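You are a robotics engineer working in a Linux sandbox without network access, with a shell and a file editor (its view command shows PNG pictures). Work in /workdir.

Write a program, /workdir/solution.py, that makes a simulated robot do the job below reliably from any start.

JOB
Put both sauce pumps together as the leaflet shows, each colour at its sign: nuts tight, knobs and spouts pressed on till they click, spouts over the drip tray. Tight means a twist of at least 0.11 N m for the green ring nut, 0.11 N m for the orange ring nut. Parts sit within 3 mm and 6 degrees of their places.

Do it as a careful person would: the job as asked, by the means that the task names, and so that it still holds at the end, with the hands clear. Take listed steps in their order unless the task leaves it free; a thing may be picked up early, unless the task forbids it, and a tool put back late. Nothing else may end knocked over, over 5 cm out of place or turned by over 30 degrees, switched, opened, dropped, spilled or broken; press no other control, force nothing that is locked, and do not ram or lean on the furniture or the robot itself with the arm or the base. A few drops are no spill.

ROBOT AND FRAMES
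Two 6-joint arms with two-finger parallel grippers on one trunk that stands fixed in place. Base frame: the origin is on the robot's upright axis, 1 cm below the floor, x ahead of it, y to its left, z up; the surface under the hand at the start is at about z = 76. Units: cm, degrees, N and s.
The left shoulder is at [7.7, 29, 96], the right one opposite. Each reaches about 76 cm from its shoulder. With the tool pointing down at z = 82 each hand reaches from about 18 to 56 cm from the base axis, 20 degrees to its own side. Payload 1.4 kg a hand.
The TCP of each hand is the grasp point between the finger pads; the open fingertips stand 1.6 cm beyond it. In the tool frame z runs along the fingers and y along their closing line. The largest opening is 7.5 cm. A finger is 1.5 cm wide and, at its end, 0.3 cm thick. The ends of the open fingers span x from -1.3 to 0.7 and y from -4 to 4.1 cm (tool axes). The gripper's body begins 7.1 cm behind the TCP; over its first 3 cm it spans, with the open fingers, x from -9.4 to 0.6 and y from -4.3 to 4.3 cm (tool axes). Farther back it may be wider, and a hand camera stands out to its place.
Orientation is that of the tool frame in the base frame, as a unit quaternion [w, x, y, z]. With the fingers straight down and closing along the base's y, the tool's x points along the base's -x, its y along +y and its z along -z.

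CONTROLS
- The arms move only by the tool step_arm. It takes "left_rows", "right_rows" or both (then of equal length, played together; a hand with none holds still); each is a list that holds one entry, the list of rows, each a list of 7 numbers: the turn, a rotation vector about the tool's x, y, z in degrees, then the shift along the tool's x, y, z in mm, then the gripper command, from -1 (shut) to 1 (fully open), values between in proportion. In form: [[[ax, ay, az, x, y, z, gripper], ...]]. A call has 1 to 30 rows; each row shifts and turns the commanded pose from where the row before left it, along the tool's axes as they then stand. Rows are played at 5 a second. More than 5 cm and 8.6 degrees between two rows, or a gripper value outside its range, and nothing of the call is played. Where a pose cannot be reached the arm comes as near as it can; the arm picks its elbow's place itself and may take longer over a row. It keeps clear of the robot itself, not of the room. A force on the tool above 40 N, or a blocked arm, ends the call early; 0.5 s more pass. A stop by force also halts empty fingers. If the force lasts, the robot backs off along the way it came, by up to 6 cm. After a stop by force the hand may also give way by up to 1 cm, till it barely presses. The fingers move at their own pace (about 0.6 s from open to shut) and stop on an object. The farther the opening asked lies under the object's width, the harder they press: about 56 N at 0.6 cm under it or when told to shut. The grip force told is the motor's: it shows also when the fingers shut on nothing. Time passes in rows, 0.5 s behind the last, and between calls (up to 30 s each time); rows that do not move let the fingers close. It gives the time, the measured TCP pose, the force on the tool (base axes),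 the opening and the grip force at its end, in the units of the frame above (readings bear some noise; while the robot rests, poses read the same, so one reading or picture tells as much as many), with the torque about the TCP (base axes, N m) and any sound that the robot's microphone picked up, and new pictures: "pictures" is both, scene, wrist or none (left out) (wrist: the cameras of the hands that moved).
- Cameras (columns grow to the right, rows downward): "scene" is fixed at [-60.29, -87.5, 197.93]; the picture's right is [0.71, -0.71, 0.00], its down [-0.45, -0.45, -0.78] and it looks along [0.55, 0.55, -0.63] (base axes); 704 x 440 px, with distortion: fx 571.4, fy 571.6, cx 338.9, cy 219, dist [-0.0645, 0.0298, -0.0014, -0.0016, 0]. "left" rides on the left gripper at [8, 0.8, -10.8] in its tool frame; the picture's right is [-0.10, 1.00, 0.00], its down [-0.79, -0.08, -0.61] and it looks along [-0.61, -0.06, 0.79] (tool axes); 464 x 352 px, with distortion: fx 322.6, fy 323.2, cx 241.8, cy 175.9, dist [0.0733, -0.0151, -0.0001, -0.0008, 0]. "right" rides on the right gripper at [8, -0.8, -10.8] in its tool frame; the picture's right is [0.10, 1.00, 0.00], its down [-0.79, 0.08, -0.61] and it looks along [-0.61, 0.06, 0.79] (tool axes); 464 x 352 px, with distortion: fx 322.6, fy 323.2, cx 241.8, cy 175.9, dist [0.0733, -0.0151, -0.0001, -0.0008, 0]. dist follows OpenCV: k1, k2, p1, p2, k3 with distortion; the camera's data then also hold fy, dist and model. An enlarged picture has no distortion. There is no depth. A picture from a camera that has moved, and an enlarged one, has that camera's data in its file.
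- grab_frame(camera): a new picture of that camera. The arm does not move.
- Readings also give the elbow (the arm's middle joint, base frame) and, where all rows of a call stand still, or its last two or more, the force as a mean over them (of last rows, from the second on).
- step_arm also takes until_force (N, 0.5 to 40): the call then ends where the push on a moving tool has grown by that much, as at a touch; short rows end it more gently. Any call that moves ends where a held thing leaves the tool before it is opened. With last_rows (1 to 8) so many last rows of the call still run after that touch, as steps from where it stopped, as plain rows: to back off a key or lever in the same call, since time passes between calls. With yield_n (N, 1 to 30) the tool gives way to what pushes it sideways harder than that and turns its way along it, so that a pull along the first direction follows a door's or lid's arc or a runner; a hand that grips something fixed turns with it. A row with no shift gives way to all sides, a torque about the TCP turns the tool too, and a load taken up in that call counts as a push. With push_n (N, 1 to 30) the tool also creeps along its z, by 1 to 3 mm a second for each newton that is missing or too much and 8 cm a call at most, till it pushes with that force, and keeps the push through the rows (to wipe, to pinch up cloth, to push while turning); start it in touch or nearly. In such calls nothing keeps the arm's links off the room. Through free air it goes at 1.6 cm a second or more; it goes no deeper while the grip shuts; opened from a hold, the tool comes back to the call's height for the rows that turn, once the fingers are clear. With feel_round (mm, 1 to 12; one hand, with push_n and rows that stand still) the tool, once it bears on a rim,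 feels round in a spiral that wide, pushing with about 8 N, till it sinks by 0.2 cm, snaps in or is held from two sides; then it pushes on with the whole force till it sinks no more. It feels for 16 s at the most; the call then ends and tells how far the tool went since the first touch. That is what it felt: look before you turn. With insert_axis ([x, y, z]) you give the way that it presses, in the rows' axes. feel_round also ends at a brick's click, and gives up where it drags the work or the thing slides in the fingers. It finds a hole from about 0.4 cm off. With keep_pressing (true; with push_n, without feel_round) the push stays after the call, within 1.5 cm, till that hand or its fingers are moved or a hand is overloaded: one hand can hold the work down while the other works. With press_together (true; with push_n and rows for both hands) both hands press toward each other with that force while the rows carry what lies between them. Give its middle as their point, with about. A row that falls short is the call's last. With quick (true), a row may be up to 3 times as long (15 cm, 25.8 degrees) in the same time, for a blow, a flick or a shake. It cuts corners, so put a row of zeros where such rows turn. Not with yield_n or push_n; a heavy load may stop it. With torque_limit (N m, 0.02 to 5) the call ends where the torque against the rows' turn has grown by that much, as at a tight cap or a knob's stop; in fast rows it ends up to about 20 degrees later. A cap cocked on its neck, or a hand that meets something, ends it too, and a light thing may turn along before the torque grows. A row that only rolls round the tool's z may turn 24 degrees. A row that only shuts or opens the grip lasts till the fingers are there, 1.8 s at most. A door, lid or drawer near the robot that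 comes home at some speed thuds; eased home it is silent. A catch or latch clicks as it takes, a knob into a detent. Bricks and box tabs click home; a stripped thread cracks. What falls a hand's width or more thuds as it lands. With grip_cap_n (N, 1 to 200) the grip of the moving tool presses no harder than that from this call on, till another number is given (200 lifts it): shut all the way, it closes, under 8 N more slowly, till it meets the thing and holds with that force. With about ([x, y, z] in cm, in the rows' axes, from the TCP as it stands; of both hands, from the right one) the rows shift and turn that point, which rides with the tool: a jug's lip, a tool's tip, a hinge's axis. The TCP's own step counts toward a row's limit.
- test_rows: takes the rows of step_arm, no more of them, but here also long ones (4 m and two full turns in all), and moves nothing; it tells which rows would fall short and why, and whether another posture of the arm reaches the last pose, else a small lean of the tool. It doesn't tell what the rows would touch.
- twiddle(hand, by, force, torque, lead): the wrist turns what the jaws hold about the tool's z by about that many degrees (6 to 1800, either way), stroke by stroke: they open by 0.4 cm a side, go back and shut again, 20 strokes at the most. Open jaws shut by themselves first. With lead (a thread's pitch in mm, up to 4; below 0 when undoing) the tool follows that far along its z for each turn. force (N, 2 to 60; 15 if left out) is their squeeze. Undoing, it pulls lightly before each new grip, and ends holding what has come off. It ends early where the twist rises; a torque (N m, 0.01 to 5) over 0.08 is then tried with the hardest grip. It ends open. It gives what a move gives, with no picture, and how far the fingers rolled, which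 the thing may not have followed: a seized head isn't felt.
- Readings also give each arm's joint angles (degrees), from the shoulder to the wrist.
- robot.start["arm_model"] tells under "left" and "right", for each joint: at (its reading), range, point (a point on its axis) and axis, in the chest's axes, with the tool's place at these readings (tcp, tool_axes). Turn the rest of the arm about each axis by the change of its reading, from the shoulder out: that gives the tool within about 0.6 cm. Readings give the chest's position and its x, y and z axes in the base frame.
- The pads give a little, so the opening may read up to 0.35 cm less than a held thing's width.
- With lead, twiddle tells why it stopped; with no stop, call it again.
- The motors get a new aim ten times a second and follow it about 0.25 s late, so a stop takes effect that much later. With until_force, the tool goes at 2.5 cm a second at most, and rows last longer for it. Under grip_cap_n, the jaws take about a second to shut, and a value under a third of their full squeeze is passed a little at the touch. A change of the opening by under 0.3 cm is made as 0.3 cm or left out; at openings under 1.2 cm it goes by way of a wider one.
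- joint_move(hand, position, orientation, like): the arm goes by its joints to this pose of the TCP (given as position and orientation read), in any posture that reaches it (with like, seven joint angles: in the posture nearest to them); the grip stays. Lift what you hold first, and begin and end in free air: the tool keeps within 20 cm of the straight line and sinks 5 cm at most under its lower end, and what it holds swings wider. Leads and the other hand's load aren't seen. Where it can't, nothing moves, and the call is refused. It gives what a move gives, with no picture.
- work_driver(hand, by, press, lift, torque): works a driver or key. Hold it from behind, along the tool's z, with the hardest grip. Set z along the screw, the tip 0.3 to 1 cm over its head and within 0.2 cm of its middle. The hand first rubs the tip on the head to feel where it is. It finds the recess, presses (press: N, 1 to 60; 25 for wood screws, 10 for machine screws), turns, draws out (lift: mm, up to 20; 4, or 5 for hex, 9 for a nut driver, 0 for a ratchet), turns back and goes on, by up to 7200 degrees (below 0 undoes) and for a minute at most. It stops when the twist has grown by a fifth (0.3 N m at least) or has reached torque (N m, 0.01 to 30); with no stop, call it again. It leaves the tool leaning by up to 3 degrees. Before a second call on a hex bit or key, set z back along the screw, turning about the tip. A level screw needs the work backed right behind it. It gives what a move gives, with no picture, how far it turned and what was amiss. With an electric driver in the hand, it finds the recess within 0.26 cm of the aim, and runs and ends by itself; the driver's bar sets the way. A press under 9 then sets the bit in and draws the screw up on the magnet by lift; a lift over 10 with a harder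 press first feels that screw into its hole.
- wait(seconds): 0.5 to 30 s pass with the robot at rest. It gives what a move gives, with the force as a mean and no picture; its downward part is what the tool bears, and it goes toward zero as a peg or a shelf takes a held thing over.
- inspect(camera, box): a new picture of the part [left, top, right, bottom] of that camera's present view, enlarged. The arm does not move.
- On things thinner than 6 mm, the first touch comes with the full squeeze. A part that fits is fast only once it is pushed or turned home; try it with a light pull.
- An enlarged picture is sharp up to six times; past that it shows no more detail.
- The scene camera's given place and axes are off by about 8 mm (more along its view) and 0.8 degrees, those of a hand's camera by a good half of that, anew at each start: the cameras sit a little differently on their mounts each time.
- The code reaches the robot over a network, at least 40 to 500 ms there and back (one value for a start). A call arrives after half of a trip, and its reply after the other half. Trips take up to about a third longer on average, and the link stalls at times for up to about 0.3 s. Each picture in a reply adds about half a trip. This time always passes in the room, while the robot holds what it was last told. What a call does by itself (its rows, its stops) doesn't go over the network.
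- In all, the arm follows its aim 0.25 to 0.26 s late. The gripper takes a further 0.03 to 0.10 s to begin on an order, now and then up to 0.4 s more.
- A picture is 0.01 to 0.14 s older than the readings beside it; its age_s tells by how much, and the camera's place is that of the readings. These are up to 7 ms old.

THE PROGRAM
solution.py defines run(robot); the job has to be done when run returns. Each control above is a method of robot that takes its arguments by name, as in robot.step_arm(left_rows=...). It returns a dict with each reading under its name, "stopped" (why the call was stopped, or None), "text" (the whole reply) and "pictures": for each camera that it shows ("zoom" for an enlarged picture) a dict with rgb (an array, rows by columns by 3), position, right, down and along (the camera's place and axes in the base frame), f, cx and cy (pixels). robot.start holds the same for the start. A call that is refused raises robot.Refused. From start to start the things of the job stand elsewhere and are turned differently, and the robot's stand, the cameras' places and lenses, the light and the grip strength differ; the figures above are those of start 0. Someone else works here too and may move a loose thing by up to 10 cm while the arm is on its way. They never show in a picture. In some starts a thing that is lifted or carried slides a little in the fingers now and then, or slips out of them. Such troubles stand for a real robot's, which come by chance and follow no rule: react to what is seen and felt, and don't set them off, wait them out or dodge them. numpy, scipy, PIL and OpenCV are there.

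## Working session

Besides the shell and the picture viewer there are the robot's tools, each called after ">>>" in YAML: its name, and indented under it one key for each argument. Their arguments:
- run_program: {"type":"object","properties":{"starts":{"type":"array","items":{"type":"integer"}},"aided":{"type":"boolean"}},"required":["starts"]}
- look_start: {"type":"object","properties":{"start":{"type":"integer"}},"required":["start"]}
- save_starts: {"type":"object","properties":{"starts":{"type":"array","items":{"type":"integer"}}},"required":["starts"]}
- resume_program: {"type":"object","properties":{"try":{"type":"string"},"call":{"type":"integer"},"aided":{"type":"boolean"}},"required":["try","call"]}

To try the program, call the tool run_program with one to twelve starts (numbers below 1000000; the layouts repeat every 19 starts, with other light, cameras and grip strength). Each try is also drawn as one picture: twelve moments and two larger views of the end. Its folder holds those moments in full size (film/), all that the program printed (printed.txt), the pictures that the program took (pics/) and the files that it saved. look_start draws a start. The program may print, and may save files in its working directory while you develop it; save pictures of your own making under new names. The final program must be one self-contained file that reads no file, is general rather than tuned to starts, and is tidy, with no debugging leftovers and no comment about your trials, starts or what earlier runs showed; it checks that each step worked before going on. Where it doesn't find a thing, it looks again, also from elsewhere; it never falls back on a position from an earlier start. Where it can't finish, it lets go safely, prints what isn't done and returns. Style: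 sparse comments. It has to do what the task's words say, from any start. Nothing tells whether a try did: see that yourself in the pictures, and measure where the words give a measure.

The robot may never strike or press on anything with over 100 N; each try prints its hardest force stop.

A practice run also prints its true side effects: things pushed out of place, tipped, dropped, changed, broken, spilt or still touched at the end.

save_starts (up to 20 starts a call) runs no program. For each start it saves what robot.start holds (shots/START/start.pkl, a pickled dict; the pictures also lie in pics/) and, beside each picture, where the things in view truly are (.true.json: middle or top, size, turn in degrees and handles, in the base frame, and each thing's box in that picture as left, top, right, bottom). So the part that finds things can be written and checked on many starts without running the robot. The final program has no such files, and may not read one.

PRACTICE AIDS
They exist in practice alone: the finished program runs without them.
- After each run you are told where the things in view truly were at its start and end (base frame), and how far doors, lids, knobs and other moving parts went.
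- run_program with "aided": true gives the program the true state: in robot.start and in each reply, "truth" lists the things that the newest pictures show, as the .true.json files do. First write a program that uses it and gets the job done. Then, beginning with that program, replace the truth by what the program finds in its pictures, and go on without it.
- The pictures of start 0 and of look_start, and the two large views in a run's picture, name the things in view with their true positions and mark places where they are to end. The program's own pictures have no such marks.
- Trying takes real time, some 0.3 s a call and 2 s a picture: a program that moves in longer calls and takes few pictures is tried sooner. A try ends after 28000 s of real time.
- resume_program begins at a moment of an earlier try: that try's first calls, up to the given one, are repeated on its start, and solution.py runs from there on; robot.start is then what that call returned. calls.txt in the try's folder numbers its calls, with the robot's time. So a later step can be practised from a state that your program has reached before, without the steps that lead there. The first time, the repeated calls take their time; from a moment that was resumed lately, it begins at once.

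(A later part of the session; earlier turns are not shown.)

```bash
cd /workdir && ls && wc -l src/*.py && cat src/a_geometry.py src/b_shapes.py src/c_kin.py
```

```text
build.py
dev
e.py
ed.py
lg.sh
mont.py
pics
runs
see.py
shots
sm.sh
solution.py
src
src_026
src_027
src_029
src_037
start0
tro.sh
  249 src/a_geometry.py
  203 src/b_shapes.py
   65 src/c_kin.py
   95 src/d_vision.py
  332 src/e_world.py
  251 src/f_arm.py
  162 src/g_parts.py
  233 src/h_scene.py
  118 src/i_plan.py
  387 src/j_job.py
 2095 total
"""Puts both sauce pumps together, guided by the two hand cameras."""
import collections
import contextlib
import copy
import dataclasses
import functools
import itertools

import cv2
import numpy as np
from scipy.spatial import ConvexHull
from scipy.spatial.transform import Rotation

X, Y, Z = np.eye(3)
SIDE = {"left": 1, "right": -1}
ANY, SHINY, GREY, BROWN, GREEN, ORANGE = range(6)
CHROMA = np.array([[np.nan, np.nan], [np.nan, np.nan], [0.08, -0.13], [0.33, -0.38], [-0.55, -0.7], [0.72, -0.7]])


# ---------------------------------------------------------------- poses (4 x 4, cm)

def norm(v):
    return np.linalg.norm(v, axis=-1)


def unit(v):
    v = np.asarray(v, float)
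    return v / np.maximum(norm(v), 1e-9)[..., None]


def pose(p=(0, 0, 0), R=None):
    T = np.eye(4)
    T[:3, 3] = p
    if R is not None:
        T[:3, :3] = R
    return T


def shift(x=0.0, y=0.0, z=0.0):
    return pose((x, y, z))


def exp_rot(w):
    return cv2.Rodrigues(np.array(w, float))[0]


def log_rot(R):
    return Rotation.from_matrix(R).as_rotvec()


def turn(axis, degrees):
    return pose(R=exp_rot(np.radians(degrees) * axis))


def inv(T):
    return pose(-T[:3, :3].T @ T[:3, 3], T[:3, :3].T)


def apply(T, points):
    return np.asarray(points, float) @ T[:3, :3].T + T[:3, 3]


def nudged(T, d):
    """T shifted by d[:3] and turned by d[3:] (radians), in its own axes."""
    return T @ pose(d[:3], exp_rot(d[3:]))


def between(A, B):
    D = inv(A) @ B
    return np.r_[D[:3, 3], log_rot(D[:3, :3])]


def adjoint(T):
    R = T[:3, :3]
    return np.block([[R, np.cross(T[:3, 3], R.T).T], [np.zeros((3, 3)), R]])


def play(xy=0.0, z=0.0, tilt=0.0, yaw=0.0):
    """Standard deviations of a pose."""
    return np.r_[xy, xy, z, np.radians([tilt, tilt, yaw])]


def yaw_of(T):
    return np.degrees(np.arctan2(T[1, 0], T[0, 0]))


def tilt_of(T):
    return np.degrees(np.arccos(np.clip(T[2, 2], -1, 1)))


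def lies(T):
    return tilt_of(T) > 50


def wrap(angle, period=360.0):
    return (angle + period / 2) % period - period / 2


def ring(r, z, n, x=0.0, y=0.0):
    a = 2 * np.pi * (np.arange(n) + 0.5) / n
    return np.c_[x + r * np.cos(a), y + r * np.sin(a), np.full(n, z)]


def corners(x0, x1, y0, y1, z):
    return np.array([[x0, y0, z], [x1, y0, z], [x1, y1, z], [x0, y1, z]], float)


# ---------------------------------------------------------------- shapes

class Solid:
    """A convex body, kept as the planes of its faces."""

    def __init__(self, points, material=ANY):
        self.points, self.material = np.array(points, float), material
        hull = ConvexHull(self.points)
        low, high = self.points.min(0), self.points.max(0)
        bounds = np.r_[np.c_[np.eye(3), -high], np.c_[-np.eye(3), low]]
        self.planes = np.unique(np.r_[hull.equations, bounds].round(5), axis=0)
        self.faces = self.points[hull.simplices]
        self.centre, self.radius = (low + high) / 2, norm(high - low) / 2

    def distance(self, points):
        return (points @ self.planes[:, :3].T + self.planes[:, 3]).max(-1)

    def depth(self, eye, rays, grow):
        """How far each ray goes before it meets the body."""
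        depth = np.full(len(rays), np.inf)
        way = self.centre - eye
        near = way @ way - (rays @ way) ** 2 < (self.radius + grow) ** 2
        if near.any():
            rate = rays[near] @ self.planes[:, :3].T + 1e-12
            t = (grow[near, None] - self.planes[:, :3] @ eye - self.planes[:, 3]) / rate
            enter, leave = np.where(rate < 0, t, 0).max(1), np.where(rate > 0, t, np.inf).min(1)
            depth[near] = np.where((enter > 3) & (enter < leave), enter, np.inf)
        return depth

    def surface(self, step):
        for a, b, c in self.faces:
            n = int(max(norm(b - a), norm(c - a)) / step) + 1
            i, j = np.nonzero(np.add.outer(range(n + 1), range(n + 1)) <= n)
            yield a + np.outer(i / n, b - a) + np.outer(j / n, c - a)


class Shape:
    """Edges to match in pictures, and solids for hiding and clearance.

    What is added takes on the present material, slack (how ill defined an edge
    is, in cm) and shade (1 where it is brighter inside the edge, -1 darker)."""

    def __init__(self, material=ANY, spacing=0.15):
        self.material, self.spacing, self.slack, self.shade = material, spacing, 0.02, 0
        self.samples, self.solids, self.curves = np.zeros((0, 12)), [], 0
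        self.fringe, self.floors, self.wiry = 0.0, [], False

    def cloud(self):
        points = np.vstack([patch for solid in self.solids for patch in solid.surface(0.7)])
        return points[np.unique(points // 0.5, axis=0, return_index=True)[1]]

    def add(self, points, along, radius=0.0, slope=0.0, side=0.0):
        rows = np.zeros((len(points), 12))
        rows[:, :3], rows[:, 3:6], rows[:, 6], rows[:, 7] = points, unit(along), radius, slope
        rows[:, 8:] = side, self.curves, self.slack, self.shade
        self.samples = np.r_[self.samples, rows]
        self.curves += 1

    def spread(self, a, b, trim):
        a, b = np.array(a, float), np.array(b, float)
        end = unit(b - a) * trim
        return np.linspace(a + end, b - end, max(2, int(norm(b - a) / self.spacing)))

    def line(self, a, b, trim=0.15):
        self.add(self.spread(a, b, trim), np.subtract(b, a))

    def frame(self, x0, x1, y0, y1, z, trim=0.15):
        c = corners(x0, x1, y0, y1, z)
        for i in range(4):
            self.line(c[i - 1], c[i], trim)

    def posts(self, x0, x1, y0, y1, z0, z1, trim=0.12):
        for a, b in zip(corners(x0, x1, y0, y1, z0), corners(x0, x1, y0, y1, z1)):
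            self.line(a, b, trim)

    def circle(self, r, z, x=0.0, y=0.0):
        n = max(24, int(2 * np.pi * r / 0.15))
        self.add(ring(r, z, n, x, y), np.cross(Z, ring(1, 0, n)))

    def hole(self, r, z, x=0.0):
        self.shade = -1
        self.circle(r, z, x)
        self.shade = 0

    def limbs(self, centres, along, radius, slope=0.0):
        for side in (1, -1):
            self.add(centres, along, radius, slope, side)

    def body(self, *points):
        self.solids.append(Solid(np.vstack(points), self.material))

    def box(self, x0, x1, y0, y1, z0, z1):
        self.body(corners(x0, x1, y0, y1, z0), corners(x0, x1, y0, y1, z1))

    def floor(self, x0, x1, y0, y1, z0, z1):
        self.box(x0, x1, y0, y1, z0, z1)
        self.floors.append(((x0, y0), (x1, y1), z1))

    def walls(self, x0, x1, y0, y1, z0, z1, thick, short=0.0):
        self.box(x0, x0 + thick, y0 + short, y1 - short, z0, z1)
        self.box(x1 - thick, x1, y0 + short, y1 - short, z0, z1)
        self.box(x0 + short, x1 - short, y0, y0 + thick, z0, z1)
        self.box(x0 + short, x1 - short, y1 - thick, y1, z0, z1)

    def cone(self, r0, z0, r1, z1, x=0.0, y=0.0, outline=True):
        self.body(ring(r0, z0, 16, x, y), ring(r1, z1, 16, x, y))
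        if outline:
            centres = self.spread((x, y, z0), (x, y, z1), 0.1)
            self.limbs(centres, Z, np.interp(centres[:, 2], [z0, z1], [r0, r1]), (r0 - r1) / (z1 - z0))

    def cylinder(self, r, z0, z1, x=0.0, y=0.0, outline=True):
        self.cone(r, z0, r, z1, x, y, outline)

    def edges(self, eye):
        """Points, tangents and a mask of the edges that exist as seen from eye."""
        s = self.samples
        points, along, radius, slope, side = s[:, :3], s[:, 3:6], s[:, 6:7], s[:, 7:8], s[:, 8:9]
        height = ((eye - points) * along).sum(1, keepdims=True)
        out = eye - points - height * along
        cos = (radius - slope * height) / np.maximum(norm(out), 1e-6)[:, None]
        real = np.abs(cos[:, 0]) < 0.98
        cos = np.clip(cos, -1, 1)
        normal = cos * unit(out) + side * np.sqrt(1 - cos ** 2) * np.cross(along, unit(out))
        return points + radius * normal, unit(along - slope * normal), real


class Sphere(Shape):
    def __init__(self, radius):
        super().__init__()
        self.radius = radius
        self.circle(radius, 0)
        for self.material, levels in ((ANY, (-80, -40, 0, 40)), (SHINY, (40, 60, 80))):
            self.body(*[ring(radius * np.cos(a), radius * (1 + np.sin(a)), 8) for a in np.radians(levels)])

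    def edges(self, eye):
        view = eye - self.radius * Z
        sin = self.radius / norm(view)
        u = unit(np.cross(view, [0.3, 0.9, -0.3]))
        axes = np.array([u, np.cross(unit(view), u), unit(view)])
        points = self.radius * (Z + sin * unit(view)) + np.sqrt(1 - sin ** 2) * self.samples[:, :3] @ axes
        return points, self.samples[:, 3:6] @ axes, np.ones(len(points), bool)


POCKET_X, POCKET_Y, HOLE_X, SOCKET_X = 3.4, 4.8, 2.2, -4.0


def station_shape():
    s = Shape(spacing=0.3)
    s.floor(-10.1, 10.1, -9.2, 9.2, 0, 0.85)
    s.floor(-9.4, -3.8, -8.6, 8.6, 0.85, 1.47)
    s.shade, bars = 1, 1.06 * np.arange(-7, 8)
    for way, end in ((1, -4.25), (-1, -8.85)):
        s.add([[end, y, 1.47] for y in bars], way * Y)
        s.add([[x, y - 0.165 * way, 1.47] for y in bars for x in (-8.3, -6.5, -4.8)], way * X)
    s.shade, s.slack = 0, 0.05
    for y, colour in ((POCKET_Y, GREEN), (-POCKET_Y, ORANGE)):
        pocket = POCKET_X - 6.5, POCKET_X + 6.5, y - 3.3, y + 3.3
        s.material = ANY
        s.walls(*pocket, 0.85, 4.5, 0.3)
        s.frame(*pocket, 4.5, 0.3)
        s.posts(*pocket, 0.85, 4.5, 0.4)
        s.material = colour
        s.box(-3.14, -3.1, y - 3, y + 3, 2.26, 4.26)
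        s.line((-3.14, y - 3, 2.26), (-3.14, y + 3, 2.26))
    return s


def trunk_shape():
    s, (x, y, z) = Shape(), TRUNK
    s.fringe = 0.4
    s.box(x - 7, x, -y, y, z - 6, z)
    return s


def stand_shape():
    s = Shape()
    s.body(corners(16.8, 20, -24, 24, 13.3), corners(16.8, 20, -24, 24, 15.5), corners(26, 27, -24, 24, 42))
    s.box(29, 30, -24, 24, 0, 13.3)
    return s


def tray_shape(side):
    s = Shape(BROWN, 0.6)
    for x, y, r, z in ((0, -6.8, 2.0, 1.2), (0, 0, 1.6, 1.0), (2.5, 10.4, 1.01, 2.4), (-9, -7.3, 1.02, 0.3)):
        s.cylinder(r, 0, z, x, side * y, z > 0.5)
        s.circle(r, z, x, side * y)
    outline = -14.0, 20.75, *sorted([-11.25 * side, 13.67 * side])
    s.slack = 0.1
    s.floor(*outline, -0.5, 0)
    s.walls(*outline, 0, 0.85, 0.4)
    s.frame(*outline, 0.85, 2)
    s.frame(*outline, -0.4, 2)
    return s


def jar_shape(colour):
    s = Shape(GREY, 0.25)
    s.walls(-6, 6, -2.8, 2.8, 0, 8.5, 0.3, 0.2)
    s.box(-5.8, 5.8, -2.6, 2.6, 0, 8.3)
    for foot in corners(-5.72, 5.72, -2.52, 2.52, 0):
        s.limbs(s.spread(foot, foot + 8.5 * Z, 0.4), Z, 0.28)
    s.shade = 1
    s.frame(-6, 6, -2.8, 2.8, 8.5, 0.4)
    s.shade = -1
    s.frame(-5.7, 5.7, -2.5, 2.5, 8.5, 0.3)
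    s.shade, s.slack = 0, 0.06
    s.frame(-6, 6, -2.8, 2.8, 0.12, 0.5)
    return s


def lid_shape(colour):
    s = Shape(colour)
    plate = -6.1, 6.1, -2.9, 2.9
    s.floor(*plate, 0.72, 1.5)
    s.box(-5.5, 5.5, -2.3, 2.3, 0, 0.72)
    s.frame(*plate, 0.72)
    s.frame(*plate, 1.5)
    s.posts(*plate, 0.72, 1.5)
    s.hole(1.56, 1.5, HOLE_X)
    for x in (HOLE_X - 2.4, HOLE_X + 2.1):
        s.box(x, x + 0.3, -2, 2, 1.5, 1.9)
    s.cylinder(1.18, 1.5, 2.8, SOCKET_X)
    s.circle(1.18, 1.5, SOCKET_X)
    s.circle(1.18, 2.8, SOCKET_X)
    return s


def barrel_shape(colour):
    s = Shape()
    s.cylinder(1.5, 0.22, 7.9)
    s.circle(1.5, 0.22)
    s.material = colour
    s.box(-2, 2, -2, 2, 7.9, 8.32)
    s.frame(-2, 2, -2, 2, 7.9)
    s.frame(-2, 2, -2, 2, 8.32)
    s.cylinder(1.49, 8.32, 9.68)
    s.circle(1.49, 8.32)
    s.circle(1.49, 9.68)
    s.hole(1.18, 9.68)
    return s


def ball_shape(colour):
    return Sphere(0.8)


def spring_shape(colour):
    s = Shape(SHINY)
    s.wiry, s.slack, s.shade = True, 0.04, 1
    s.cylinder(1.08, 0, 4.0, outline=False)
    for z, way in ((0.05, 1), (3.95, -1)):
        s.circle(1.1, z)
        s.add(s.spread((0, 0, 0), (0, 0, 4), 0.2), way * Z, 1.09, 0, 1)
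    return s


def piston_shape(colour):
    s = Shape(colour)
    s.cylinder(1.12, 0.1, 1.25)
    s.circle(1.12, 0.1)
    s.circle(1.12, 1.25)
    s.material = ANY
    s.cylinder(0.5, 1.4, 8.35)
    s.cone(0.5, 8.35, 0.35, 8.5, outline=False)
    s.circle(0.5, 8.35)
    s.circle(0.35, 8.5)
    return s


def nut_shape(colour):
    s = Shape(colour)
    s.hole(0.54, 1.7)
    s.slack = 0.04
    s.cylinder(1.95, 0, 1.7)
    for z in (0.08, 1.2, 1.66):
        s.circle(1.95, z)
    return s


def collar_shape(colour):
    s = Shape(GREY)
    s.cylinder(1.1, 0, 1.6)
    s.circle(1.1, 0.08)
    s.shade = 1
    s.circle(1.1, 1.6)
    s.hole(0.62, 1.6)
    return s


def knob_shape(colour):
    s = Shape(colour)
    s.cylinder(1.69, 0.2, 1.93)
    s.circle(1.69, 0.24)
    s.circle(1.69, 1.93)
    arc = np.linspace(0.05, 0.52, 12)
    radii, heights = 3.27 * np.sin(arc), 3.27 * np.cos(arc) - 0.87
    s.limbs(np.outer(heights, Z), Z, radii, 1 / np.tan(arc))
    s.body(ring(1.69, 1.93, 16), ring(1.1, 2.21, 16), ring(0.4, 2.37, 16))
    return s


def spout_shape(colour):
    s = Shape()
    s.cylinder(0.58, 0.15, 4.55)
    s.circle(0.58, 0.15)
    s.limbs(s.spread((-1.08, 0, 5.6), (-3.92, 0, 5.6), 0), X, 0.58)
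    s.body(ring(0.58, -1.08, 12, 5.6)[:, ::-1], ring(0.58, -3.92, 12, 5.6)[:, ::-1])
    arc = np.linspace(0.1, np.pi / 2 - 0.1, 8)
    for x, way in ((-1.08, 1), (-3.92, -1)):
        out, along = np.c_[way * np.cos(arc), 0 * arc, np.sin(arc)], np.c_[-way * np.sin(arc), 0 * arc, np.cos(arc)]
        s.limbs([x, 0, 4.52] + 1.08 * out, along, 0.58)
        s.body(ring(0.55, x, 12, 5.6)[:, ::-1], ring(0.55, 4.55, 12, x + 1.08 * way))
    s.material = colour
    s.cylinder(0.69, 3.76, 4.62, -5)
    s.cone(0.42, 3.17, 0.69, 3.76, -5)
    s.circle(0.69, 4.62, -5)
    s.circle(0.42, 3.17, -5)
    return s


def finger_shape(side):
    def section(x0, x1, thick, z):
        return corners(x0, x1, 0, side * thick, z)

    s = Shape()
    s.body(section(-0.75, 0.65, 0.3, 1.6), section(-4.1, 0.8, 0.8, -2.1))
    s.body(section(-4.1, 0.8, 0.8, -2.1), section(-7.2, 0.9, 1.8, -4.7))
    s.body(section(-7.2, 0.9, 1.8, -4.7), section(-9.3, 0.9, 2.1, -5.4), section(-9.3, 0.9, 2.4, -6.4))
    s.shade, s.fringe = -side, 0.3
    outline = np.array([[0.76, 0.64, -1.1], [0.65, 0.26, 1.6], [0.65, 0, 1.6], [-0.75, 0, 1.6], [-2.4, 0.05, -0.2]])
    for a, b in zip(outline * [1, side, 1], outline[1:] * [1, side, 1]):
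        s.line(a, b, 0.1)
    return s


def hand_shape():
    s = Shape()
    s.fringe = 0.5
    s.box(-9.4, 0.8, -4.3, 4.3, -8.2, -6.2)
    s.cylinder(3.0, -15, -8.2, -4.4, outline=False)
    s.box(-2, 8, -1.8, 1.8, -13, -11.4)
    s.body(ring(1.6, -2, 8, 8.8, -11.6)[:, [0, 2, 1]], ring(1.6, 2, 8, 8.8, -11.6)[:, [0, 2, 1]])
    s.cylinder(7.0, -20, -14.5, -4.4, outline=False)
    return s


# ---------------------------------------------------------------- arm kinematics

UPPER_ARM, FOREARM, WRIST, SHOULDER_OUT = 26.4, (24.5, 6.0), 7.4, 2.0
FLANGE = pose((16.63, 0, -4.4), [[0, 0, 1], [0, 1, 0], [-1, 0, 0]])
JOINT_AXES = np.array([Z, Y, Y, Y, Z, X])
LINKS = np.array([[0, 0, 0], [SHOULDER_OUT, 0, 0], [0, 0, UPPER_ARM], [FOREARM[0], 0, FOREARM[1]], [WRIST, 0, 0], [0, 0, 0]])
JOINT_ENDS = np.radians([[-145, 145], [-87, 117], [-73, 84], [-87.8, 87.8], [-85, 85], [-117.8, 117.8]])
JOINT_RANGE = JOINT_ENDS + np.outer(np.radians([25, 5, 4.5, 0.2, 5, 0.2]), [1, -1])
FINGERS_DOWN = turn(Y, 180)
HAND_BALLS = np.array([[x, side * y, z, radius] for side in (1, -1) for x, y, z, radius in (
    (8.2, 0, -12.7, 2), (-1, 3.45, -1.1, 2.05), (-7.8, 3.4, -7.3, 3.3), (-0.85, 4.5, -5.6, 2.45), (-1, 0, -18, 4.4))])


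def tool_pose(p, yaw, lean):
    """The tool at p, its fingers leaning forward from straight down."""
    return pose(p) @ turn(Z, yaw) @ turn(Y, -lean) @ FINGERS_DOWN


class Kinematics:
    def __init__(self, start, hand):
        points = np.array(start["arm_model"][hand]["point"])
        self.shoulder = np.r_[points[0, :2], points[1, 2]] + np.round(start["chest position"], 1)

    def frames(self, q):
        frames = [pose(self.shoulder)]
        for link, axis, angle in zip(LINKS, JOINT_AXES, q):
            frames.append(frames[-1] @ pose(link, exp_rot(axis * angle)))
        return frames[1:]

    def tool(self, q):
        return self.frames(q)[-1] @ FLANGE

    def jacobian(self, q, T):
        """How a frame T that rides on the hand moves, in its own axes, with each joint."""
        frames = np.array(self.frames(q))
        axes = np.einsum("nij,nj->ni", frames[:, :3, :3], JOINT_AXES)
        return np.c_[np.cross(axes, T[:3, 3] - frames[:, :3, 3]) @ T[:3, :3], axes @ T[:3, :3]].T

    def joints(self, T):
        """Joint angles for a tool pose; out of reach, the arm comes out stretched."""
        W = T @ inv(FLANGE)
        x, y, z = W[:3, 3] - self.shoulder
        heading = np.arctan2(y, x)
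        M = exp_rot(-heading * Z) @ W[:3, :3]
        pitch = np.arctan2(-M[2, 0], M[0, 0])
        r, z = np.hypot(x, y) - SHOULDER_OUT - WRIST * np.cos(pitch), z + WRIST * np.sin(pitch)
        fore = np.hypot(*FOREARM)
        bend = np.arccos(np.clip((r * r + z * z - UPPER_ARM ** 2 - fore ** 2) / (2 * UPPER_ARM * fore), -1, 1))
        shoulder = np.arctan2(r, z) - np.arctan2(fore * np.sin(bend), UPPER_ARM + fore * np.cos(bend))
        elbow = bend - np.arctan2(*FOREARM)
        return np.array([heading, shoulder, elbow, pitch - shoulder - elbow,
                         np.arcsin(np.clip(M[1, 0], -1, 1)), np.arctan2(-M[1, 2], M[1, 1])])

    def clearance(self, T):
        """Roughly the gap between the hand and the robot's trunk or shoulder."""
        balls = apply(T, HAND_BALLS[:, :3])
        x, y, z = (balls - self.shoulder).T
        trunk, shoulder = np.abs(balls) - TRUNK, np.c_[np.hypot(x, y) - 5.25, 0 * y, z - 5.5]
        return (norm(np.maximum([trunk, shoulder], 0)) - HAND_BALLS[:, 3]).min()

    def margin(self, q):
        """Degrees left to the nearest end of a joint's useful range, or to the trunk."""
        return min(6 * self.clearance(self.tool(q)) - 1, np.degrees(np.minimum(q - JOINT_RANGE[:, 0], JOINT_RANGE[:, 1] - q).min()))
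```

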